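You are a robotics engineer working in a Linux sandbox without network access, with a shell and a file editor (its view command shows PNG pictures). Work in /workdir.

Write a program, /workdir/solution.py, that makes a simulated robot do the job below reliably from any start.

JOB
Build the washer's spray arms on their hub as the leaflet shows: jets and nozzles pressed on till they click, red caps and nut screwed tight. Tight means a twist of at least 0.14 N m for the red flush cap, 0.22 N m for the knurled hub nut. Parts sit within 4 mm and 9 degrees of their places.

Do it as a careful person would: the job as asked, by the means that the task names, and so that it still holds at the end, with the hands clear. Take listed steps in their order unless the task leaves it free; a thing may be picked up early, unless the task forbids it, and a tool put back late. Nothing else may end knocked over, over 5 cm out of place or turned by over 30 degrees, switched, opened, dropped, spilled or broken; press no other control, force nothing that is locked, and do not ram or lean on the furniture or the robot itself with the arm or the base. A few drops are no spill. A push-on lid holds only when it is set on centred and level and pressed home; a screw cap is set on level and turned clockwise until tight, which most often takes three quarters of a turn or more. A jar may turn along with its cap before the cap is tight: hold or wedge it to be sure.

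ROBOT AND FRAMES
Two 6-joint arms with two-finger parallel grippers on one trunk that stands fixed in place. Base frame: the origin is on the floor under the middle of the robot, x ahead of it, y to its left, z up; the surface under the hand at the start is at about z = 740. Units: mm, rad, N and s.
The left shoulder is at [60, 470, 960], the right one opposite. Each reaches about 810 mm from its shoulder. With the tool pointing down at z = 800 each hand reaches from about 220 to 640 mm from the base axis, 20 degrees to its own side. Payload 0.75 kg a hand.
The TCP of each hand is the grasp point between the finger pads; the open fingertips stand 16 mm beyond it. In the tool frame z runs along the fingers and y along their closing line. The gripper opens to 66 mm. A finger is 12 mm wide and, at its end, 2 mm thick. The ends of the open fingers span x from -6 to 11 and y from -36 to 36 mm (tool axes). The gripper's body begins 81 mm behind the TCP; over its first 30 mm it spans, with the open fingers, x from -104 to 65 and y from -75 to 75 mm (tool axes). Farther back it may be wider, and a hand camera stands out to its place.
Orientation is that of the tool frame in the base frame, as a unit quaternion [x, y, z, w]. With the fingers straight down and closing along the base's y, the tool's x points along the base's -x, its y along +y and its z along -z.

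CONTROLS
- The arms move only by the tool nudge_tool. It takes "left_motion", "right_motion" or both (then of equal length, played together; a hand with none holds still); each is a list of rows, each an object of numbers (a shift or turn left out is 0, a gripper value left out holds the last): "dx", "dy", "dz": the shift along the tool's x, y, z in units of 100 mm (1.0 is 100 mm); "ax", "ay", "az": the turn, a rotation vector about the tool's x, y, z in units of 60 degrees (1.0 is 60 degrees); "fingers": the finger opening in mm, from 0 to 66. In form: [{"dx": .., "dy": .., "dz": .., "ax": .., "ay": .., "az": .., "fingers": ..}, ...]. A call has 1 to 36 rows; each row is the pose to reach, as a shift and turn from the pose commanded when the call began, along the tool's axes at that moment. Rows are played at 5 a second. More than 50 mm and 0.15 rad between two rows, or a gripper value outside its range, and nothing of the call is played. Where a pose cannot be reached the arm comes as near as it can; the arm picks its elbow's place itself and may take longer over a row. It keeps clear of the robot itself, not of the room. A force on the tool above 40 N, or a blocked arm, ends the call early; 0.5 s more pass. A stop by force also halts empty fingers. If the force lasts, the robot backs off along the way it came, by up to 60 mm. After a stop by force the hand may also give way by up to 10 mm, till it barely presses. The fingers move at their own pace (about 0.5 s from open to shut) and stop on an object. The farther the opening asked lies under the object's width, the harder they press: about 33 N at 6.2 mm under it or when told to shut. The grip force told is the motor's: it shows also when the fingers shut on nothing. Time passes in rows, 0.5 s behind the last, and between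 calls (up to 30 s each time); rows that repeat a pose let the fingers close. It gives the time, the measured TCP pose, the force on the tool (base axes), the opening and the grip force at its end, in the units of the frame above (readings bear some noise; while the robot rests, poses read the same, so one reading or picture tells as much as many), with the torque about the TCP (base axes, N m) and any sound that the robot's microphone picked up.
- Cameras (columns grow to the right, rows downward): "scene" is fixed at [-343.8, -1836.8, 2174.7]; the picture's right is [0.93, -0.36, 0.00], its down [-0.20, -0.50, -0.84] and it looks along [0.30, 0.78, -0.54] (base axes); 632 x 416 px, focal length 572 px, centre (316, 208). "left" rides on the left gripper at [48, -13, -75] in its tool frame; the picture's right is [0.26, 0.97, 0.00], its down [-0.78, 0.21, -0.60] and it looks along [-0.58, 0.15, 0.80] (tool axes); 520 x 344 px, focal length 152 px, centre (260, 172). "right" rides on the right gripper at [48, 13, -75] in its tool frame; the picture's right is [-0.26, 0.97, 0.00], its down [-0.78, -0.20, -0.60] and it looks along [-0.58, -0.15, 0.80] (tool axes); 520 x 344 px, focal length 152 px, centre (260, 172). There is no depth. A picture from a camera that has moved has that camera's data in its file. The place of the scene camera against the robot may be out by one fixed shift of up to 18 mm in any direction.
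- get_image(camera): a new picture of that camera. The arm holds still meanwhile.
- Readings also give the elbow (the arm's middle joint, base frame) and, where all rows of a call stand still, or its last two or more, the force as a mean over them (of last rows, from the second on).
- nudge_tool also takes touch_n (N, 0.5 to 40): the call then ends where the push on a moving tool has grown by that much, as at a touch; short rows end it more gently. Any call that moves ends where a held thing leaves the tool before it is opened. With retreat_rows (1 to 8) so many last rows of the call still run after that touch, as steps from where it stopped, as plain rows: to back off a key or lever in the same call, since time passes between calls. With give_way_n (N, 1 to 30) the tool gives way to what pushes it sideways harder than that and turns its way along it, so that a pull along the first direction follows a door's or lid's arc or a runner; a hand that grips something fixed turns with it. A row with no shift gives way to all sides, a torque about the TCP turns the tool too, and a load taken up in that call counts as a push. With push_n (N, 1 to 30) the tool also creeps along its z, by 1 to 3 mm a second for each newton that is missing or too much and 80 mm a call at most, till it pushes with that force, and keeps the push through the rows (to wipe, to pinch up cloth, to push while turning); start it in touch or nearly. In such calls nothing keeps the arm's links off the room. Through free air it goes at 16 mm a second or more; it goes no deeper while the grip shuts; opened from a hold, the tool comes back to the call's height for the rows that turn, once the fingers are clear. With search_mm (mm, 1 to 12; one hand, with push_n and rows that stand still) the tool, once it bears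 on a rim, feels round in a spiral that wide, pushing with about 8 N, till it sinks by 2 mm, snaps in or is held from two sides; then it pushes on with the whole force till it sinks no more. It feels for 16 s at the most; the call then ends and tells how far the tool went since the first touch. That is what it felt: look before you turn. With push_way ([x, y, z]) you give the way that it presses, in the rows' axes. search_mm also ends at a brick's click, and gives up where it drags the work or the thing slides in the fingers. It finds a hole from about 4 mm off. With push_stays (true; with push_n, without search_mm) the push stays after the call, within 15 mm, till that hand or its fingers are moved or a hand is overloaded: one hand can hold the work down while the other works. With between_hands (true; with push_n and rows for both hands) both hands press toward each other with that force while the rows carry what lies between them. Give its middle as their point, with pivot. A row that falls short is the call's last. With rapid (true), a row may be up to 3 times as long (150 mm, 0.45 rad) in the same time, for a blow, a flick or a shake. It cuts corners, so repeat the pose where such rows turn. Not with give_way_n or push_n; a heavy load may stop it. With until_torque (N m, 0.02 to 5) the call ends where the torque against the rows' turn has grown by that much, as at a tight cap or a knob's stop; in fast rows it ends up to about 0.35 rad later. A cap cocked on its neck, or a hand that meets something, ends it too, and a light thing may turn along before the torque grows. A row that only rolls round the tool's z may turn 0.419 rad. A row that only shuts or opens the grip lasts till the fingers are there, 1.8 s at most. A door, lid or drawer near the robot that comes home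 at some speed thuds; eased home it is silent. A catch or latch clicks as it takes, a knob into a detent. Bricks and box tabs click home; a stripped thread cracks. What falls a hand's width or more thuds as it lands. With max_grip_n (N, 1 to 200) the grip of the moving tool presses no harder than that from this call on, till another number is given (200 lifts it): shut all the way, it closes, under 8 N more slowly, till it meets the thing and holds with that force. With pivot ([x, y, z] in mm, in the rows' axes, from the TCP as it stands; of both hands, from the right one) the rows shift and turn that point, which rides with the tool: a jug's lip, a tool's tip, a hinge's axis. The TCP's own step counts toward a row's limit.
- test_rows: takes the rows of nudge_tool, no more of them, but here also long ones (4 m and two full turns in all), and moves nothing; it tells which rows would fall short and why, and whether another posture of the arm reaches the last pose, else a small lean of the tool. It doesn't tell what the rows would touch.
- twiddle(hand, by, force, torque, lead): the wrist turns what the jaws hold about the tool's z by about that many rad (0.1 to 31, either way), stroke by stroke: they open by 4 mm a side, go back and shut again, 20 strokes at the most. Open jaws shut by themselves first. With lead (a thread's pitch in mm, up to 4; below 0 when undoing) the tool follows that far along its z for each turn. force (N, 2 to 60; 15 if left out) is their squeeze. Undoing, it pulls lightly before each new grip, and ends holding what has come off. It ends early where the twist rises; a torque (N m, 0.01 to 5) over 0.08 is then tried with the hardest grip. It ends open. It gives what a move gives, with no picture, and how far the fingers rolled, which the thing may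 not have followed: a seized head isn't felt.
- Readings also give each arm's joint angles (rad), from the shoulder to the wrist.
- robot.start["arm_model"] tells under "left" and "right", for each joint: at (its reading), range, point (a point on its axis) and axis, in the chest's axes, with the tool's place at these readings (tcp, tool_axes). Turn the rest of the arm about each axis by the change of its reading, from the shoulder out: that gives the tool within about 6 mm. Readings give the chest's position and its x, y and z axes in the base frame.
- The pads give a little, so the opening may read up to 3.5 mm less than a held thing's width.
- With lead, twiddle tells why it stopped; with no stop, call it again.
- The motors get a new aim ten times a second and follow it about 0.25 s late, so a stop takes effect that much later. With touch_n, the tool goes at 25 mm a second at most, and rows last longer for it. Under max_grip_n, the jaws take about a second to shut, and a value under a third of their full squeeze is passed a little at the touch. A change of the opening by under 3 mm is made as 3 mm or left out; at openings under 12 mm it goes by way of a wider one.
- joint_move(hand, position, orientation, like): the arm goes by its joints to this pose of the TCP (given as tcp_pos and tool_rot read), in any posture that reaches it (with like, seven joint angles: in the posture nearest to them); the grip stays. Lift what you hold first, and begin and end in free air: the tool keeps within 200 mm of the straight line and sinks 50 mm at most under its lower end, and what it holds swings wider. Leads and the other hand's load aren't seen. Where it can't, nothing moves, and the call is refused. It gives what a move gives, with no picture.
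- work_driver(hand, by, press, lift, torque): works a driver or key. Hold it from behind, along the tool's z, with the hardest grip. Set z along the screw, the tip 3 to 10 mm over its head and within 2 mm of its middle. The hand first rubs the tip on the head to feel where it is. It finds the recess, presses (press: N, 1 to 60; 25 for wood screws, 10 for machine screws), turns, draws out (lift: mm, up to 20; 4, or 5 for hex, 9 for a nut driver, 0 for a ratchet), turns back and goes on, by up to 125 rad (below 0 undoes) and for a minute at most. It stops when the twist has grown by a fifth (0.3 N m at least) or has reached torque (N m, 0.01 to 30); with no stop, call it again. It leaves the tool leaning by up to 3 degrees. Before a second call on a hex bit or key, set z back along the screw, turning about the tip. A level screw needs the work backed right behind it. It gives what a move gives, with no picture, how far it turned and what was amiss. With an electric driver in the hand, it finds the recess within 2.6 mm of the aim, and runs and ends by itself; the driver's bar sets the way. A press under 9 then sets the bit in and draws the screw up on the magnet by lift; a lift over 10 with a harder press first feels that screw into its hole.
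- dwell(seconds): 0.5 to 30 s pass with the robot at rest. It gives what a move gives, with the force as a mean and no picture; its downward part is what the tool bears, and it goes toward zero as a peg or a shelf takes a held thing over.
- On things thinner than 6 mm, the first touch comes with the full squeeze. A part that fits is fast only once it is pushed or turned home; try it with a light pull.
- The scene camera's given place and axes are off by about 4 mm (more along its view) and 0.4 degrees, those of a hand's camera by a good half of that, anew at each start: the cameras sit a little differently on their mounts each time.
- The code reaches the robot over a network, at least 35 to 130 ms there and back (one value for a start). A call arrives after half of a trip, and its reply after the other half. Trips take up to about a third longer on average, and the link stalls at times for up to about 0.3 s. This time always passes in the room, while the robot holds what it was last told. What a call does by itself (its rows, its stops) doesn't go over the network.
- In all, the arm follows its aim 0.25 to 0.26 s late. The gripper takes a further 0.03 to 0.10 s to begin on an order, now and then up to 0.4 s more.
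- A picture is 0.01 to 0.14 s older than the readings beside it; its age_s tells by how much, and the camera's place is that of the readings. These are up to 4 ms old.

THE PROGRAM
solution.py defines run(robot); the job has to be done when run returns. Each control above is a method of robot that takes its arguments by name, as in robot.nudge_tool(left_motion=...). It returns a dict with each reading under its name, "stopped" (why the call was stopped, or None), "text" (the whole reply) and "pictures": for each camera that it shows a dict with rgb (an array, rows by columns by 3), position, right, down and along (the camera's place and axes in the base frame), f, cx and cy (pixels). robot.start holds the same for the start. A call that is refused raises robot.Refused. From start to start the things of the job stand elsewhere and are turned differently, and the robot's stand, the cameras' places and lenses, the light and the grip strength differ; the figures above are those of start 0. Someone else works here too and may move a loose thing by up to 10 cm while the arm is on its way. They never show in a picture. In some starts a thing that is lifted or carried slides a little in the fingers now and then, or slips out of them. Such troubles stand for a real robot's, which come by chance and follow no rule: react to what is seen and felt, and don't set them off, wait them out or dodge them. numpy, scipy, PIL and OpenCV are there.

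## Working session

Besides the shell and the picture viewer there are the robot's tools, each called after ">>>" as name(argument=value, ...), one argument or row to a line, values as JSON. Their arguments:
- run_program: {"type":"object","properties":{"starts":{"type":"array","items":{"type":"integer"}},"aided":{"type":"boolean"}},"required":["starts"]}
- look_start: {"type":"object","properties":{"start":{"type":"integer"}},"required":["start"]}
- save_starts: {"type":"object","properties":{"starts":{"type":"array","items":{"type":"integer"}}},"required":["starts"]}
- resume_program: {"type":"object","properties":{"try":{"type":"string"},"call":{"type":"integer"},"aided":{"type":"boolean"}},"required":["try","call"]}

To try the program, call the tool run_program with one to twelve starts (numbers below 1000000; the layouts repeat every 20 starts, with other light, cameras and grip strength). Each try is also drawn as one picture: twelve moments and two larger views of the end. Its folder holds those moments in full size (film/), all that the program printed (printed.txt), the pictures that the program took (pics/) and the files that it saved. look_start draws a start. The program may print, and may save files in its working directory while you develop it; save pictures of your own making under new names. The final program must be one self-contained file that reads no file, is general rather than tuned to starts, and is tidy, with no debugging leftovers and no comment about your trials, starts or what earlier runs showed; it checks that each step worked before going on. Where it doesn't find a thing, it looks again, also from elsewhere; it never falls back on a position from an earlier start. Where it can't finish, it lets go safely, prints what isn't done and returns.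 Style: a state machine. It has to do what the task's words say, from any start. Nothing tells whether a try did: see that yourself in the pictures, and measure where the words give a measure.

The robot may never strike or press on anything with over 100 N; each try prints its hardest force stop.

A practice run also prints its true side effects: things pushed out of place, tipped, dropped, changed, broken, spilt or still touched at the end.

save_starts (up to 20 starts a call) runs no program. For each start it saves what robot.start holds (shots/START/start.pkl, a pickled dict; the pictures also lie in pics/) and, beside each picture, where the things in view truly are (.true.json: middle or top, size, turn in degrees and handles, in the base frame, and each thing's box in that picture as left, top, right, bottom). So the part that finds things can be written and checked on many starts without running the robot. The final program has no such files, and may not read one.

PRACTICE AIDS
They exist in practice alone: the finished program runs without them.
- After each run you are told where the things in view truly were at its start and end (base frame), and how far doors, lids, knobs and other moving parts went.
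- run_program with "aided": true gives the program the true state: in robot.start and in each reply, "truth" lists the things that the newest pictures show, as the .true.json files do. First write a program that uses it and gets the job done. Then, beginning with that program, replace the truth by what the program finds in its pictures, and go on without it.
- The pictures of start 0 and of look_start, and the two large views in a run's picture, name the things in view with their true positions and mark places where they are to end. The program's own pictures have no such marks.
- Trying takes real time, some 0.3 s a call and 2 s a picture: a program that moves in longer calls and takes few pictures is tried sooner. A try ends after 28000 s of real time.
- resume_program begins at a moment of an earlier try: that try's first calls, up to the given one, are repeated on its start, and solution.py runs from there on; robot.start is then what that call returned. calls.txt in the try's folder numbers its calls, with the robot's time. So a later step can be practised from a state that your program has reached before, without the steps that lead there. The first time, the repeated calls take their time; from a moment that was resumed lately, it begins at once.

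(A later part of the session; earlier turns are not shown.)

```bash
cd /workdir && sed -n 1,400p src/g_job.py
```

```text
# ---------------------------------------------------------------- the job

# Poses of the left hand (x, y, z, heading, tilt) that show its half of the bench, and swings and tilts that show the hub.
BENCH_POSES = ((330, 120, 960, -60, 0), (400, 60, 940, -30, 20), (380, -40, 930, -80, 30), (470, 160, 960, -70, 5),
               (560, 110, 930, -25, 35), (430, 180, 920, 5, 45), (570, 300, 950, -60, 10), (620, 450, 940, 10, 15),
               (450, 360, 960, 40, 0), (450, 560, 960, -10, -10), (310, 480, 960, 30, -5), (300, 280, 950, -20, -15))
HUB_POSES = ((0, 15), (-40, 35), (0, 50), (50, 35), (30, 10))
SEARCH_STEPS = [(0, 0)] + [(r * math.cos(a), r * math.sin(a)) for r, count in ((1.9, 6), (3.6, 11))
                           for a in np.arange(count) * 2 * math.pi / count]
# Where a part is aimed at its peg, landing by landing: mm ahead and to the left of the place that is seen.
AIMS = [(0, 0), (0, 0), (-1.3, 0), (1.3, 0), (0, 1.3), (0, -1.3), (0, 0), (-1.5, 1.5), (1.5, -1.5), (-1.5, -1.5), (1.5, 1.5)]
ATTEMPTS = 15                                               # setbacks at one seat
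ASTRAY = 110.0                                              # mm by which a part may be off the work area
PIECE = rad(16)                                             # of a turning stroke, between two readings of the twist
PROUD = {JET: 1.0, NOZZLE: 5.0, CAP: 2.5, NUT: 7.5}         # mm above its seat, before it is pressed or screwed
RIM = {JET: 5.5, NOZZLE: 11.5, CAP: 5.5}                    # mm above its seat, from where on it may stand on the rim
PITCH = {CAP: 0.85, NUT: 1.25}                              # mm a turn
HOME = 2.8                                                  # mm above its seat, up to which a part counts as home
LEAN = rad(5)                                               # up to which a part counts as upright
SKEW = rad(0.8)                                             # up to which an arm counts as straight
PLAY = {WASH_ARM: 0.05, RINSE_ARM: 0.12}                    # rad by which an arm tips on the shaft


class Seat:
    """A place in the assembly: on the hub, or along the arm that sits in the seat host."""

    def __init__(self, kind, height, entry, host=None, offset=0.0, turn=0.0):
        self.kind, self.height, self.entry = kind, height, entry
        self.host, self.offset, self.turn = host, offset, turn
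        self.part, self.done, self.failures = None, False, 0
        self.landings, self.squarings, self.turned, self.shunned = 0, 0, 0.0, set()

    def on(self, carrier):
        return Thing(self.kind, carrier.at([self.offset, 0, self.height]), carrier.yaw + self.turn)


def leaflet():
    """The seats in the order in which the leaflet fills them."""
    wash, rinse = Seat(WASH_ARM, 39, SHAFT_TOP, turn=math.pi / 2), Seat(RINSE_ARM, 89, SHAFT_TOP)
    return [Seat(RING, 30, SHAFT_TOP), wash, *[Seat(JET, 24, 33, wash, x) for x in JET_PEGS],
            *[Seat(CAP, 24, 33, wash, x) for x in CAP_STUDS], Seat(SPACER, 63, SHAFT_TOP), rinse,
            *[Seat(NOZZLE, 16, 24, rinse, x) for x in NOZZLE_PEGS], Seat(RING, 105, SHAFT_TOP), Seat(NUT, 114, STUD_TOP)]


class Job:
    """The state machine. Each state is a method that returns the next state, or None at the end."""

    def __init__(self, robot):
        self.robot = robot
        self.hands = [Hand(robot, "left"), Hand(robot, "right")]
        self.cameras = {hand: Camera(hand) for hand in self.hands}
        self.hand = self.hands[0]
        self.seats = leaflet()
        self.seat = self.seats[0]
        self.hub, self.loose = None, []
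        self.part = self.move = self.hold = None
        self.local = self.place = self.posture = None
        self.reviewed, self.aligned = True, False

    def run(self):
        state = self.survey
        while state:
            try:
                state = state()
            except (Setback, self.robot.Refused) as trouble:
                print(f"{self.seat.kind.name}: {trouble}")
                self.seat.failures += 1
                state = None if state == self.finish else self.finish if self.seat.failures > ATTEMPTS + 4 else self.recover
        self.report()

    # ------------------------------------------------------------ what is where

    def carrier(self, seat):
        return seat.host.part if seat.host else self.hub

    def straight_place(self, seat):
        return seat.on(seat.host.on(self.hub) if seat.host else self.hub)

    def measure(self, views, host):
        """The hub, or the arm in the seat host, as pictures taken near it show it."""
        if host:
            return measure_carrier(views, host.part, [seat for seat in self.seats if seat.done and seat.host is host])
        hub = measure_carrier(views, self.hub, [])
        for arm in [seat for seat in self.seats if seat.done and seat.kind.long][-1:]:
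            hub.p[:2] = (hub.p[:2] + self.measure(views, arm).p[:2]) / 2
        return hub

    def mounted(self):
        return [seat.part for seat in self.seats if seat.part]

    def obstacles(self, without=None):
        """The blocks that a hand has to keep clear of, to take the part without: other parts, the hub,
        the robot's own stand, and wherever the leaflet may be."""
        stand = [(0, 0, 1, 0, 185, 650, 0, 840)]
        if self.hub is None:
            return np.array(stand + [(600, 0, 1, 0, 400, 800, 0, TABLE + STUD_TOP)], float)
        x, y = self.hub.p[:2]
        card = np.array([(x + 335 + 35 * step, y, 1, 0, 100, 300, 0, TABLE + 60 + 72 * step) for step in range(4)])
        if without:
            card = card[gaps(without.p[None], card)[0][0] > 45]
        things = [thing for thing in [self.hub] + self.loose + self.mounted() if thing is not without]
        return np.vstack([blocks_of(things), card, stand])

    # ------------------------------------------------------------ getting about

    def shortfall(self, tcp, R):
        """How much higher the working hand, with what it holds, has to be to pass a pose safely."""
        points = hand_points(66)[::3]
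        if self.hold:
            points = np.vstack([points, self.hold.kind.underside @ self.hold.R.T + self.hold.p])
        points = points @ R.T + tcp
        level, upright = gaps(points, self.obstacles(self.part if self.hold else None))
        return max(0.0, TABLE + 35 - points[:, 2].min(), (22 - upright - 3 * np.maximum(level - 35, 0)).max())

    def go(self, p, R, **options):
        """Takes the working hand to a pose, no higher over the bench than it has to."""
        self.hand.travel(self.hand.within_reach(p, R), R, self.shortfall, **options)

    def back_off(self):
        """Draws the working hand straight up into free air."""
        hand = self.hand
        path = hand.rise(hand.q, max(self.shortfall(*hand.pose()), 15))
        hand.goal = hand.pose(path[-1])
        hand.drive(path, free=False)
        hand.anchor()

    def park(self):
        self.go(np.array([300.0, 520.0 * self.hand.side, 1000.0]), tool_axes(0, 0))

    def use(self, hand):
        if hand is not self.hand:
            self.park()
            self.hand = hand

    def shoot(self):
        return self.cameras[self.hand].shoot()

    def carry(self, p, heading, **options):
        self.hand.line(*self.hold.tool_pose(p, heading), **options)

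    def held_at(self):
        return self.hold.part_pose(*self.hand.pose())[0]

    def let_go(self):
        """Opens the fingers and draws them up past the part."""
        kind, self.hold = self.hold.kind, None
        self.hand.relax(rest=0)
        self.hand.set_fingers(kind.jaws)
        p, R = self.hand.goal
        self.hand.line(self.hand.within_reach(p + UP * (kind.height + 12), R), step=8)

    # ------------------------------------------------------------ states

    def look_from(self, hand, poses):
        """Pictures from some poses, each tipped a little where the wrist would be straight."""
        self.use(hand)
        views = []
        for p, axes in poses:
            for R in (axes, axes @ rot_y(0.2), axes @ rot_y(-0.2)):
                q = hand.angles(hand.within_reach(p, R), R)
                if q is not None and abs(q[4]) > 0.15:
                    self.go(p, R, fingers=66, rest=2)
                    views.append(self.shoot())
                    break
        return views

    def pose_to_see(self, hand, p, swing, tilt, distance):
        """A pose from which the hand's camera has a place in plain view, short of the fingers."""
        heading = hand.azimuth(p) + rad(swing)
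        R = tool_axes(heading, rad(tilt))
        tcp = p - distance * tool_axes(heading, rad(tilt + 8))[:, 2] - R @ self.cameras[hand].mount
        return np.r_[tcp[:2], max(tcp[2], TABLE + STUD_TOP + 45)], R

    def view_bench(self):
        """Pictures of the whole bench from both hands, turned a little further at each attempt."""
        turn = 12 * ((self.seat.failures + 1) % 3 - 1)
        return [view for hand in sorted(self.hands, key=lambda hand: hand is not self.hand) for view in self.look_from(
            hand, [(np.array([x, y * hand.side, z], float), tool_axes(rad(heading + turn) * hand.side, rad(tilt)))
                   for x, y, z, heading, tilt in BENCH_POSES])]

    def survey(self):
        """Looks the bench over with both hands, calibrates them and lists the parts."""
        for self.hand in self.hands:
            self.hand.anchor()
            self.park()
        views = self.view_bench()
        for camera in self.cameras.values():
            own = [view for view in views if view.camera is camera]
            camera.learn_white(own)
            camera.learn_mount(own[:6])
        middle = find_hub(views)[0].p
        for hand in self.hands:
            views += self.look_from(hand, [self.pose_to_see(hand, middle, swing * hand.side, tilt, 270) for swing, tilt in HUB_POSES])
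        self.hub = calibrate(self.hands, views)
        for hand in self.hands:
            hand.goal = hand.pose()
        self.loose = take_stock(views, self.hub, [], [seat.kind for seat in self.seats])
        return self.choose

    def choose(self):
        """Picks the next seat, a part for it and a way to bring it there."""
        self.seat = seat = next((seat for seat in self.seats if not seat.done), None)
        if seat is None:
            self.seat = self.seats[-1]
            return self.finish if self.aligned else self.align
        if seat.failures >= ATTEMPTS:
            return self.finish
        self.part = seat.part
        if seat.part:
            return self.search
        if seat.kind is not NOZZLE and not self.reviewed:
            return self.review
        if seat.kind.long and self.clear_the_way():
            return self.fetch
        parts = [part for part in self.loose if part.kind is seat.kind]
        if not parts:
            raise Setback("none is in sight")
        lift = max(seat.entry + 20 - seat.height, 30)
        goal = Options(self.hands, seat.on(self.carrier(seat)), self.obstacles(), lift)
        goal.ways = {way: (1.5 * cost + 2 * (way in seat.shunned), heading) for way, (cost, heading) in goal.ways.items()}
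        picks = {part: Options(self.hands, part, self.obstacles(part)) for part in parts}
        moves = {part: picks[part].move_to(goal) for part in parts}
        self.part = min(parts, key=lambda part: (moves[part].cost, picks[part].cost()))
        self.move = moves[self.part]
        if self.move.cost > 5 + goal.cost():
            self.move = cheapest([self.move, self.by_way_of_bench(picks[self.part], goal)])
        if self.move.cost == math.inf:
            raise Setback("no hand can bring it to its place")
        return self.fetch

    def free_places(self, part):
        """Places on the bench with room for a part, also once both arms are on the hub."""
        others = [thing for thing in [self.hub] + self.loose if thing is not part]
        arms = [self.straight_place(seat) for seat in self.seats if seat.kind.long and seat.kind is not part.kind]
        places = []
        for x, y in itertools.product(np.arange(-185, 130, 35), np.arange(-400, 401, 40)):
            for yaw in np.arange(0, math.pi, rad(15)) if part.kind.long else [0.0]:
                place = Thing(part.kind, self.hub.at([x, y, 0]), yaw)
                rim = place.at(part.kind.underside) - self.hub.p
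                if rim[:, 0].min() > 205 - self.hub.p[0] and rim[:, 0].max() < 220 and abs(rim[:, 1]).max() < 500 and norm(place.p - part.p) > 30:
                    above = self.mounted() if part.kind.long else arms
                    place.match = min(room_around(place, others), room_around(place, above), 45)
                    if place.match > 14:
                        places.append(place)
        return places

    def by_way_of_bench(self, pick, goal=None):
        """A move that puts a part down where it is easy to take, for goal if one is given."""
        takers = [hand for (hand, _), (cost, _) in (goal or pick).ways.items() if cost < (goal or pick).cost() + 2]
        givers = [hand for (hand, _), (cost, _) in pick.ways.items() if cost < pick.cost() + 2]

        def unhandiness(place):
            reach = [min(self.wrist_reach(hand, place) for hand in hands or self.hands) for hands in (givers, takers)]
            return max(*reach, 430) - 2 * place.match

        moves = []
        for place in sorted(self.free_places(pick.place), key=unhandiness)[:24 if pick.place.kind.long else 6]:
            there = Options(self.hands, place, self.obstacles(pick.place))
            move = pick.move_to(there)
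            moves.append(move._replace(cost=move.cost + 4 + (there.move_to(goal).cost if goal else there.cost())))
        return cheapest(moves)

    @staticmethod
    def wrist_reach(hand, place):
        """How far from the shoulder the wrist is when the hand, somewhat tilted, takes a part."""
        away = (place.p - shoulder(hand.side))[:2]
        if not place.kind.long:
            return norm(away) - 110
        return min(norm(away + sign * 110 * place.R[:2, 0]) for sign in (1, -1))

    def clear_the_way(self):
        """Plans to move a loose part that would be hard to reach once the next arm is on the hub and fitted out."""
        arm = [self.straight_place(seat) for seat in self.seats if self.seat in (seat, seat.host)]
        for part in self.loose:
            if part.kind is not self.seat.kind and room_around(part, arm) < 90:
                blocks = np.vstack([self.obstacles(part), blocks_of(arm) + [0, 0, 0, 0, 0, 0, 3, 0]])
                if room_around(part, arm) < 8 or Options(self.hands, part, blocks).cost() > 8:
                    self.part, self.move = part, self.by_way_of_bench(Options(self.hands, part, self.obstacles(part)))
                    if self.move.cost < math.inf:
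                        return True
        return False

    def fetch(self):
        """Looks at the part from two heights, takes it and lifts it."""
        part, hold, hand = self.part, self.move.hold, self.move.hold.hand
        kind, planned = part.kind, Thing(part.kind, part.p, part.yaw)
        self.use(hand)

        def pose(height):
            turned = wrap(part.yaw - planned.yaw, math.pi) if kind.long else 0.0
            return hold.tool_pose(part.p + UP * height, self.move.pick_heading + turned)

        self.go(*pose(kind.height + 55), fingers=kind.jaws, rest=2)
        views = [self.shoot()]
        if not sight(views, part):
            raise Setback(f"the {kind.name} is not where it was")
        if norm(part.p - planned.p) > 8 or abs(wrap(part.yaw - planned.yaw)) > 0.1:
            return self.choose
        hand.line(*pose(kind.height + 14), rest=2)
        views.append(self.shoot())
        if not sight(views, part):
            raise Setback(f"the {kind.name} is not where it was")
        self.pick(hold, *pose(0))
        return self.put_down if self.move.place.p[2] < TABLE + 5 else self.line_up

    def pick(self, hold, tcp, R):
        """Comes down to a pose, shuts the fingers on the part and lifts it a little."""
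        hand = self.hand
        hand.line(tcp + UP * 5, R, step=6)
        hand.line(tcp, R, step=3)
        hand.settle(1.6)
        self.grip(hold, self.part.p)
        hand.line(hand.goal[0] + UP * 15, step=5, rest=0)

    def grip(self, hold, p):
        """Shuts the fingers on a part that stands at p."""
        hand, kind = hold.hand, hold.kind
        hand.set_fingers(0, 4)
        if not kind.width - 4 < hand.opening < kind.width + 1.5:
            raise Setback(f"the fingers shut to {hand.opening:.0f} mm")
        tcp, R = hand.pose()
        hold.p = R.T @ (p - tcp) * [1, 0, 1]
        hold.taken = hold.p, hold.R
        self.hold, hand.heard = hold, ""
        hand.relax(rest=0)

    def holds_on(self):
        return self.hold is not None and self.hand.opening > self.hold.kind.width - 6

    def look_at_load(self):
        """Takes a picture, reads from it how the part sits in the fingers, and blanks the part out."""
        if not self.holds_on():
            raise Setback("it has left the fingers")
        view, hold = self.shoot(), self.hold
        tcp, R = view.tool
        taken, upright = tcp + R @ hold.taken[0], R @ hold.taken[1]
        axes = block_diag(upright, R)
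        doubt = axes @ np.diag(np.array([1.2, 1.2, 1.1, 0.015, 0.05, 0.015]) ** 2) @ axes.T
        fits = []
        for slid in (0, 4, -4, 8, -8, 12, 16):
            part = Thing(hold.kind, taken - UP * slid)
            part.R = upright
            adjust([view], [part], (6, 4, 3, 2, 1.5), [doubt], [WOBBLE * 1e-4])
            fits.append((part.match - 0.1 * (slid != 0) - 0.01 * norm(part.p - taken + UP * slid) ** 2, part))
            if fits[-1][0] > 0.8:
                break
        part = max(fits, key=lambda fit: fit[0])[1]
        hold.seen = part.match > (0.4 if hold.kind.long else 0.45)
        if hold.seen:
            hold.p, hold.R = R.T @ (part.p - tcp), R.T @ part.R
        view.mask(part.at(hold.kind.hull))
        return view

    def set_aside(self):
        """Finds room on the bench for the part in the hand."""
        hold, blocks = self.hold, self.obstacles(self.part)
        self.seat.shunned.add((hold.hand, hold.tilt))
        places = sorted(self.free_places(self.part), key=lambda place: self.wrist_reach(hold.hand, place) - 3 * place.match)
        self.move = cheapest(Move(cost, hold, heading, place, heading)
                             for place in places[:30] for cost, heading in [hold.best_heading(place, blocks)])
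        if self.move.cost == math.inf:
            raise Setback("there is no room to put it down")
        return self.put_down

    def put_down(self):
        """Sets the held part on the bench; the more slowly if it is not seen to sit upright in the fingers."""
        hold, place, heading = self.hold, self.move.place, self.move.place_heading
        self.go(*hold.tool_pose(place.p + UP * 25, heading), rest=2)
        if not isinstance(hold, Pinch):
            self.look_at_load()
        for height in (5, -1.5) if hold.seen else (17, 11, 5, -1.5):
            if not self.hand.blocked():
                self.carry(place.p + UP * height, heading, step=4, free=False)
        self.part.p, self.part.R = np.r_[self.held_at()[:2], TABLE], rot_z(heading)
        self.let_go()
        return self.choose if hold.seen else self.examine

    def line_up(self):
        """Looks at the seat from two heights and centres the part over it."""
        seat, hand, heading = self.seat, self.hand, self.move.place_heading
        local = carrier = self.carrier(seat)
        top = (seat.entry if seat.host else STUD_TOP) - seat.height
        aside = rot_z(heading) @ [0, 55 * hand.side, 0] if seat.kind.long else np.zeros(3)
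        views = []
        for offset in (aside + UP * (top + (28 if seat.kind.long else 42)), UP * (top + 14)):
            p, R = self.hold.tool_pose(seat.on(local).p + offset, heading)
            if views:
                hand.line(hand.within_reach(p, R), R, rest=2)
            else:
                self.go(p, R, rest=2)
            views.append(self.look_at_load())
            if not self.hold.sound():
                seat.failures += 1
                return self.set_aside
            local = self.measure(views, seat.host)
        if seat.host:
            carrier.R = local.R
            local.p = local.p + rot_z(heading) @ [*AIMS[seat.landings % len(AIMS)], 0]
```

```bash
cd /workdir && sed -n 400,800p src/g_job.py
```

```text
            local.p = local.p + rot_z(heading) @ [*AIMS[seat.landings % len(AIMS)], 0]
        self.local, self.place = local, seat.on(local)
        self.carry(self.place.p + UP * (seat.entry - seat.height + 4), heading, step=5)
        hand.settle(1.3)
        if hand.blocked():
            raise Setback("it meets something above its seat")
        return self.set_on if seat.host else self.slide_on

    def slide_on(self):
        """Leads a part down the shaft or the stud, feeling round if it lands on the rim."""
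        seat, hand, heading = self.seat, self.hand, self.move.place_heading
        mouth, bottom = self.place.p + UP * (seat.entry - seat.height), self.place.p[2] + PROUD.get(seat.kind, 0)
        depth = min(11.0, mouth[2] - bottom)
        for step in SEARCH_STEPS:
            p, R = self.hold.tool_pose(mouth + [*step, -depth], heading)
            if any(step):
                hand.come_down(p, R, depth + 6, rest=2, free=False)
            else:
                hand.line(p, R, step=3, rest=2, free=False)
            if self.held_at()[2] < mouth[2] - 0.57 * depth:
                break
        else:
            raise Setback("it does not go on")
        axis, before = self.held_at()[:2], math.inf
        while bottom + 2 < self.held_at()[2] < before - 4:
            before = self.held_at()[2]
            self.carry(np.r_[axis, max(before - 14, bottom - 1.5)], heading, step=3.5, free=False)
        if self.held_at()[2] > bottom + 9:
            self.hold.strained = True
            raise Setback("it jams on the shaft")
        seat.done = seat.kind is RING and self.held_at()[2] < bottom + 4 and self.holds_on()
        self.install()
        self.let_go()
        return self.tighten if seat.kind is NUT else self.choose if seat.done else self.check

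    def install(self):
        place = self.seat.on(self.carrier(self.seat))
        self.part.p, self.part.R, self.seat.part = place.p, place.R, self.part
        self.loose.remove(self.part)

    def on_peg(self, proud, tip):
        """The tool's pose with the held part proud of its seat, when the arm has tipped under it by tip.
        Tipping wedges the arm straight on the shaft."""
        seat, arm = self.seat, self.seat.host.kind
        askew = wrap(self.local.yaw - seat.host.on(self.hub).yaw)
        swung = Thing(arm, self.local.p, self.local.yaw - askew * tip / PLAY[arm])
        about = swung.R[:, 1] * np.sign(seat.offset)
        pivot = swung.at([0, 0, seat.height / 2])
        p = pivot + from_rotvec(about * tip) @ (seat.on(swung).p + UP * proud - pivot) + UP * 18 * tip
        for share in (1, 0.7, 0.4, 0):
            R = from_rotvec(about * tip * share) @ self.hold.tool_pose(p, self.move.place_heading)[1]
            q = self.hand.angles(p - R @ self.hold.p, R, self.hand.q[3])
            if q is not None and q[2] > 0.5:
                break
        return p - R @ self.hold.p, R

    def bear_down(self, newtons):
        """Pushes the held part onto the tipped arm. Gives how far it then is from sitting home."""
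        hand, tip = self.hand, PLAY[self.seat.host.kind]
        home = self.on_peg(0, tip)[0]
        outward = (self.place.p - self.hub.p) * [1, 1, 0] / abs(self.seat.offset)
        hand.follow([self.on_peg(max((hand.pose()[0] - home)[2] - 0.5, -5), tip)], push=-newtons * (UP + tip * outward),
                    rest=2, free=False, way=[0, 1, 0, 0, 0, 0])
        return hand.pose()[0] - home

    def land(self):
        """Lowers the held part onto its peg or stud, and on till the arm has tipped as far as its play allows."""
        seat = self.seat
        proud, play = PROUD[seat.kind], PLAY[seat.host.kind]
        self.hand.follow([self.on_peg(height, 0) for height in np.arange(proud, seat.entry - seat.height + 2, 3)[::-1]]
                         + [self.on_peg(proud, tip) for tip in np.linspace(0, play, 5)[1:]] + [self.on_peg(proud - 1.5, play)],
                         rest=2, free=False)
        self.bear_down(4)
        return self.bear_down(4)[2]

    def comes_off(self):
        """Tries the held part with a light pull."""
        self.hand.relax(rest=0)
        self.hand.line(self.hand.goal[0] + UP * (self.place.p[2] + 28 - self.held_at()[2]), step=5, rest=2, free=False)
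        return self.hand.miss()[2] > -8

    def set_on(self):
        """Sets a part on its peg or stud and makes sure that it does not stand on the rim."""
        kind = self.seat.kind
        self.seat.landings += 1
        if self.land() > RIM[kind]:
            if self.comes_off():
                raise Setback("it stood on the rim")
            self.land()
        if kind is not CAP:
            return self.press
        self.install()
        self.level_arm(self.place.p + UP * PROUD[CAP], self.move.place_heading)
        return self.tighten

    def clicked(self):
        return self.seat.kind in (JET, NOZZLE) and any(sound in self.hand.heard for sound in ("snap", "click"))

    def press(self):
        """Presses a jet or a nozzle on, ever harder, till it clicks. A nozzle that stays high is off centre;
        one that goes aside or too deep is slipping off its peg."""
        seat, nozzle = self.seat, self.seat.kind is NOZZLE
        self.reviewed &= not nozzle
        for newtons in (8, 12, 16, 19) if nozzle else (8, 12, 16, 19, 22):
            miss = self.bear_down(newtons)
            if self.clicked():
                self.install()
                self.level_arm(self.place.p, self.move.place_heading)
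                return self.check
            self.hold.strained = nozzle and (miss[2] < -2 or norm(miss[:2]) > 5 or newtons == 19)
            if self.hold.strained or nozzle and newtons == 12 and miss[2] > 5.5 + 0.5 * seat.landings:
                break
        raise Setback("it did not click")

    def level_arm(self, p, heading):
        """Leads an arm back, by the part held on it near p, to lie level and straight, and lets go."""
        seat = self.seat
        across = seat.host.on(self.hub).R[:, 1]
        self.carry(p + across * (across @ (self.straight_place(seat).p - p)), heading, step=3, free=False)
        self.swing_arm(seat)
        self.let_go()

    def swing_arm(self, seat):
        """Notes that the arm under a seat has followed the part held on it."""
        arm, lever = seat.host.part, (self.held_at() - self.hub.p) * np.sign(seat.offset)
        arm.R = rot_z(math.atan2(lever[1], lever[0]))
        for other in self.seats:
            if other.part and other.host is seat.host:
                other.part.p = other.on(arm).p

    def plan_strokes(self, seat, sweeps):
        """The hold, first heading and sweep that suit a seated part best."""
        place, blocks = seat.on(self.carrier(seat)), self.obstacles(seat.part)
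        plans = []
        for sweep in sweeps:
            for (hand, tilt), (cost, heading) in Options(self.hands, place, blocks, 30, sweep).ways.items():
                plans.append((cost + 6 / (sweep + 0.1) + (hand is not self.hand), Hold(hand, place.kind, tilt), heading, sweep))
        cost, *plan = min(plans, key=lambda plan: plan[0])
        if cost == math.inf:
            raise Setback("no hand can take hold of it")
        return plan

    def straddle(self, part, hold, heading):
        """Brings the open fingers round a part of the assembly."""
        self.use(hold.hand)
        self.go(*hold.tool_pose(part.p + UP * 30, heading), fingers=part.kind.jaws, rest=2)
        sight([self.shoot()], part, 5 if self.seat.host else 2, 1.0)
        self.hand.line(*hold.tool_pose(part.p, heading), step=5)

    def stroke(self, heading, sweep, stiff):
        """Turns the held part clockwise in short pieces till it resists. Gives the twist after each piece."""
        hand, middle, twists = self.hand, self.held_at(), []
        while len(twists) < round(sweep / PIECE):
            headings = heading - PIECE * (len(twists) + np.array([1, 2, 3]) / 3)
            hand.follow([self.hold.tool_pose(middle, h) for h in headings], rest=0, free=False)
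            twists.append(hand.torque[2])
            if twists[-1] > stiff and len(twists) > 1 or abs(hand.miss() @ rot_z(headings[-1])[:, 0]) > 4:
                break
        return twists

    def tighten(self):
        """Turns a cap or the nut stroke by stroke till it resists, and does so again under a fresh grip."""
        seat, part = self.seat, self.seat.part
        plan, first, sweep = self.plan_strokes(seat, (8 * PIECE, 6 * PIECE, 3 * PIECE))
        hand, floor, resisted = plan.hand, seat.on(self.carrier(seat)).p[2], False

        def height():
            return floor + max(PROUD[part.kind] - PITCH[part.kind] * seat.turned / (2 * math.pi), 0)

        part.p[2] = height()
        self.straddle(part, plan, first)
        while seat.turned < 2 * math.pi * (PROUD[part.kind] / PITCH[part.kind] + 3 + seat.failures):
            part.p[2] = height()
            sight([self.shoot()], part, 3.5 if seat.host else 2, 0.5)
            hand.goal = plan.tool_pose(part.p, first)
            hand.settle(1.8, 2)
            self.grip(Hold(hand, part.kind, plan.tilt), part.p)
            stiff = 0.11 + 0.005 * hand.squeeze
            twists = self.stroke(first, sweep, stiff)
            turned = len(twists) * PIECE
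            seat.turned += turned
            part.p = self.held_at()
            if seat.host:
                self.swing_arm(seat)
            if resisted and twists[-1] > stiff and len(twists) <= 3:
                hand.relax(rest=0)
                if seat.host:
                    self.level_arm(np.r_[part.p[:2], floor], yaw_tilt(hand.goal[1])[0])
                else:
                    self.let_go()
                return self.check
            resisted = twists[-1] > stiff
            self.hold = None
            hand.relax(rest=0)
            hand.set_fingers(part.kind.jaws, 2)
            back = np.linspace(first - turned, first, 2 * len(twists) + 1)[1:]
            hand.follow([plan.tool_pose(part.p, heading) for heading in back])
        raise Setback("it does not get tight")

    def check(self):
        """Looks whether the part sits on its seat."""
        seat = self.seat
        place = seat.on(self.carrier(seat))
        seen = Thing(seat.kind, place.p, place.yaw)
        if not sight([self.shoot()], seen, 4 if seat.host else 1.5, 3) or seen.p[2] > place.p[2] + 3.5:
            raise Setback("it is not seen sitting home")
        seat.part.p, seat.part.R = place.p, seen.R
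        seat.done = True
        return self.choose

    def standing(self, views, seat):
        """The part that pictures show on a seat, or None, and how far it stands proud of it."""
        place = seat.on(self.measure(views, seat.host) if seat.host else self.hub)
        found = find_on_axis(views, place, seat.entry - seat.height + 8)
        return found, found.p[2] - place.p[2] if found else math.inf

    def review(self):
        """Looks from three sides whether the nozzles sit home and upright; work on one can lift its neighbours."""
        seats = [seat for seat in self.seats if seat.kind is NOZZLE]
        for half in (seats[:3], seats[3:]):
            self.seat, self.part = half[1], half[1].part
            views = self.look_around(self.part.p, 160)
            for seat in half:
                found, proud = self.standing(views, seat)
                seat.done = proud < HOME and found.lean < LEAN
        self.reviewed = True
        return self.choose

    def square_up(self):
        """Squeezes a part on its seat along the way that it leans, which stands it upright."""
        seat, part = self.seat, self.part
        seat.squarings += 1
        blocks, across = self.obstacles(part), math.atan2(part.R[0, 2], -part.R[1, 2])
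        holds = [Hold(hand, part.kind, tilt) for hand in self.hands for tilt in TILTS]
        plans = [(hold.cost(part.p, across + turn, blocks, 30) + (hold.hand is not self.hand) + 12 * math.sin(turn) ** 2,
                  hold, across + turn) for hold in holds for turn in np.radians(np.arange(0, 360, 15))]
        cost, hold, heading = min(plans, key=lambda plan: plan[0])
        if cost == math.inf:
            raise Setback("no hand can take hold of it")
        self.straddle(part, hold, heading)
        self.hand.settle(1.6)
        self.grip(hold, part.p)
        self.let_go()
        return self.search

    def align(self):
        """Leads the arms straight where they are askew within their play."""
        self.aligned, self.part = True, self.seat.part
        for seat in self.seats:
            if seat.kind.long:
                self.lead_straight(seat)
        return self.choose

    def lead_straight(self, seat):
        """Looks at an arm from above one end and leads it by that end. That may ease the nut, which is then tried again."""
        straight, lever = seat.on(self.hub), seat.kind.length / 2 - 45
        plans = [(cost + (hand is not self.hand), Hold(hand, seat.kind, tilt), heading, end)
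                 for end in (straight.R[:, 0] * lever, -straight.R[:, 0] * lever)
                 for (hand, tilt), (cost, heading) in Options(
                     self.hands, Thing(seat.kind, straight.p + end, straight.yaw), self.obstacles(seat.part)).ways.items()]
        cost, hold, heading, end = min(plans, key=lambda plan: plan[0])
        if cost == math.inf:
            return
        self.use(hold.hand)
        for _ in range(3):
            self.go(*hold.tool_pose(straight.p + end + UP * 55, heading), fingers=seat.kind.jaws, rest=2)
            seen = self.measure([self.shoot()], seat)
            if abs(wrap(seen.yaw - straight.yaw, math.pi)) < SKEW:
                break
            self.seats[-1].done = False
            self.hand.line(*hold.tool_pose(seen.p + end, heading), step=6)
            self.hand.set_fingers(0, 4)
            self.hold, aim = hold, seen.p + end
            for _ in range(3):
                miss = (self.held_at() - seen.p - end) @ straight.R[:, 1]
                if abs(miss) > 0.7:
                    aim = aim - miss * straight.R[:, 1]
                    self.carry(aim, heading, rest=2, free=False)
            self.let_go()

    def recover(self):
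        """Backs away from a setback, and goes on with the part in the hand or looks for it."""
        seat, hand = self.seat, self.hand
        hand.relax()
        if self.hold and not seat.part:
            self.part.p = np.r_[self.held_at()[:2], TABLE]
            if self.clicked():
                self.install()
        if seat.part or not self.holds_on():
            self.hold = None
            hand.set_fingers(self.part.kind.jaws if self.part else 66)
        self.back_off()
        if self.hub is None:
            return self.survey if seat.failures < ATTEMPTS else self.finish
        if self.hold:
            again = seat.failures % 6 and seat.failures < ATTEMPTS and self.move.place.p[2] > TABLE + 5
            return self.line_up if again and not self.hold.strained else self.set_aside
        return self.search

    def look_around(self, p, distance, tilt=30):
        hand = self.hand if norm(p - shoulder(self.hand.side)) < 700 else self.hands[int(p[1] < 0)]
        turn = 17 * ((self.seat.failures + 1) % 3 - 1)
        return self.look_from(hand, [self.pose_to_see(hand, p, swing + turn, tilt, distance) for swing in (0, 50, -50)])

    def find_loose(self, views, kind):
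        """Looks in pictures for one more part on the bench, with the assembly blanked out."""
        for view, thing in itertools.product(views, [self.hub] + self.mounted()):
            view.mask(thing.at(thing.kind.hull))
        return take_stock(views, self.hub, self.loose, [kind], ASTRAY)

    def search(self):
        """Looks for a part: on its seat, then near where it was, then all over the bench."""
        seat = self.seat
        self.part = part = self.part or Thing(seat.kind, self.hub.p)
        if seat.failures >= ATTEMPTS:
            return self.finish
        if part in self.loose:
            self.loose.remove(part)
        place = seat.on(self.carrier(seat))
        if part.kind is seat.kind and norm((part.p - place.p)[:2]) < 25:
            found, proud = self.standing(self.look_around(place.p, 160), seat)
            if found:
                part.p, part.R = found.p, found.R
                return self.square_up if found.lean > LEAN and seat.squarings < 3 else self.take_up(proud)
        seat.part = None
        found = (self.find_loose(self.look_around(np.r_[part.p[:2], TABLE], 290, 15), part.kind)
                 or self.find_loose(self.view_bench(), part.kind))
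        if not found:
            raise Setback("it was not found again")
        self.loose += found
        self.part = found[0]
        return self.examine

    def examine(self):
        """Looks from three sides which way up a loose part is."""
        part = self.part
        if not part.kind.all_round:
            return self.choose
        self.posture = find_posture(self.look_around(part.p, 170), part.kind, part.p)
        if self.posture is None:
            raise Setback(f"the {part.kind.name} is not seen clearly")
        part.p = self.posture.footing
        upright = self.posture.R[2, 2] > 0.7 or part.kind is SPACER and self.posture.R[2, 2] < -0.7
        return self.choose if upright else self.turn_up

    def turn_up(self):
        """Takes a toppled part with the hand tilted one way, to set it down with the hand tilted the other way."""
        part, blocks, plans = self.part, self.obstacles(self.part), []
        self.seat.failures += 1
        for hand in self.hands:
            places = sorted(self.free_places(part), key=lambda place: abs(self.wrist_reach(hand, place) - 290) - 4 * place.match)
            plans += plan_righting(hand, part.kind, self.posture, places[:24:3], blocks)
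        take, self.move = min(plans, key=lambda plan: plan[1].cost, default=(None, Move(math.inf)))
        if self.move.cost == math.inf or self.seat.failures > ATTEMPTS:
            raise Setback(f"the {part.kind.name} has toppled, and no hand can stand it up")
        self.use(take.hand)
        self.go(*take.tool_pose(part.p + UP * 45, self.move.pick_heading), fingers=part.kind.jaws, rest=2)
        views = [self.shoot()]
        adjust(views, [self.posture], (4, 3, 2, 1.5), [spread(3, 0.7)], wobbles_of(views))
        part.p = self.posture.footing
        self.pick(take, *take.tool_pose(part.p, self.move.pick_heading))
        self.hold = self.move.hold
        return self.put_down

    def take_up(self, proud):
        """Goes on with a part that was found on its seat, standing proud of it by so much."""
        seat = self.seat
        if seat.kind in PITCH and proud < PROUD[seat.kind] + 3.5:
            seat.part = self.part
            return self.tighten
        if seat.kind is RING or proud < HOME and (seat.part or not seat.host):
            seat.part, seat.done = self.part, True
        else:
            seat.part = None
            self.loose.append(self.part)
        return self.choose

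    def finish(self):
        """Lets go, clears the work and says how far the job has got."""
        if self.hold:
            self.let_go()
        self.park()
        return None

    def report(self):
        missing = [seat.kind.name for seat in self.seats if not seat.done]
        print("Not done: " + ", ".join(missing) if missing else "The spray arms are built.")


def run(robot):
    Job(robot).run()
```

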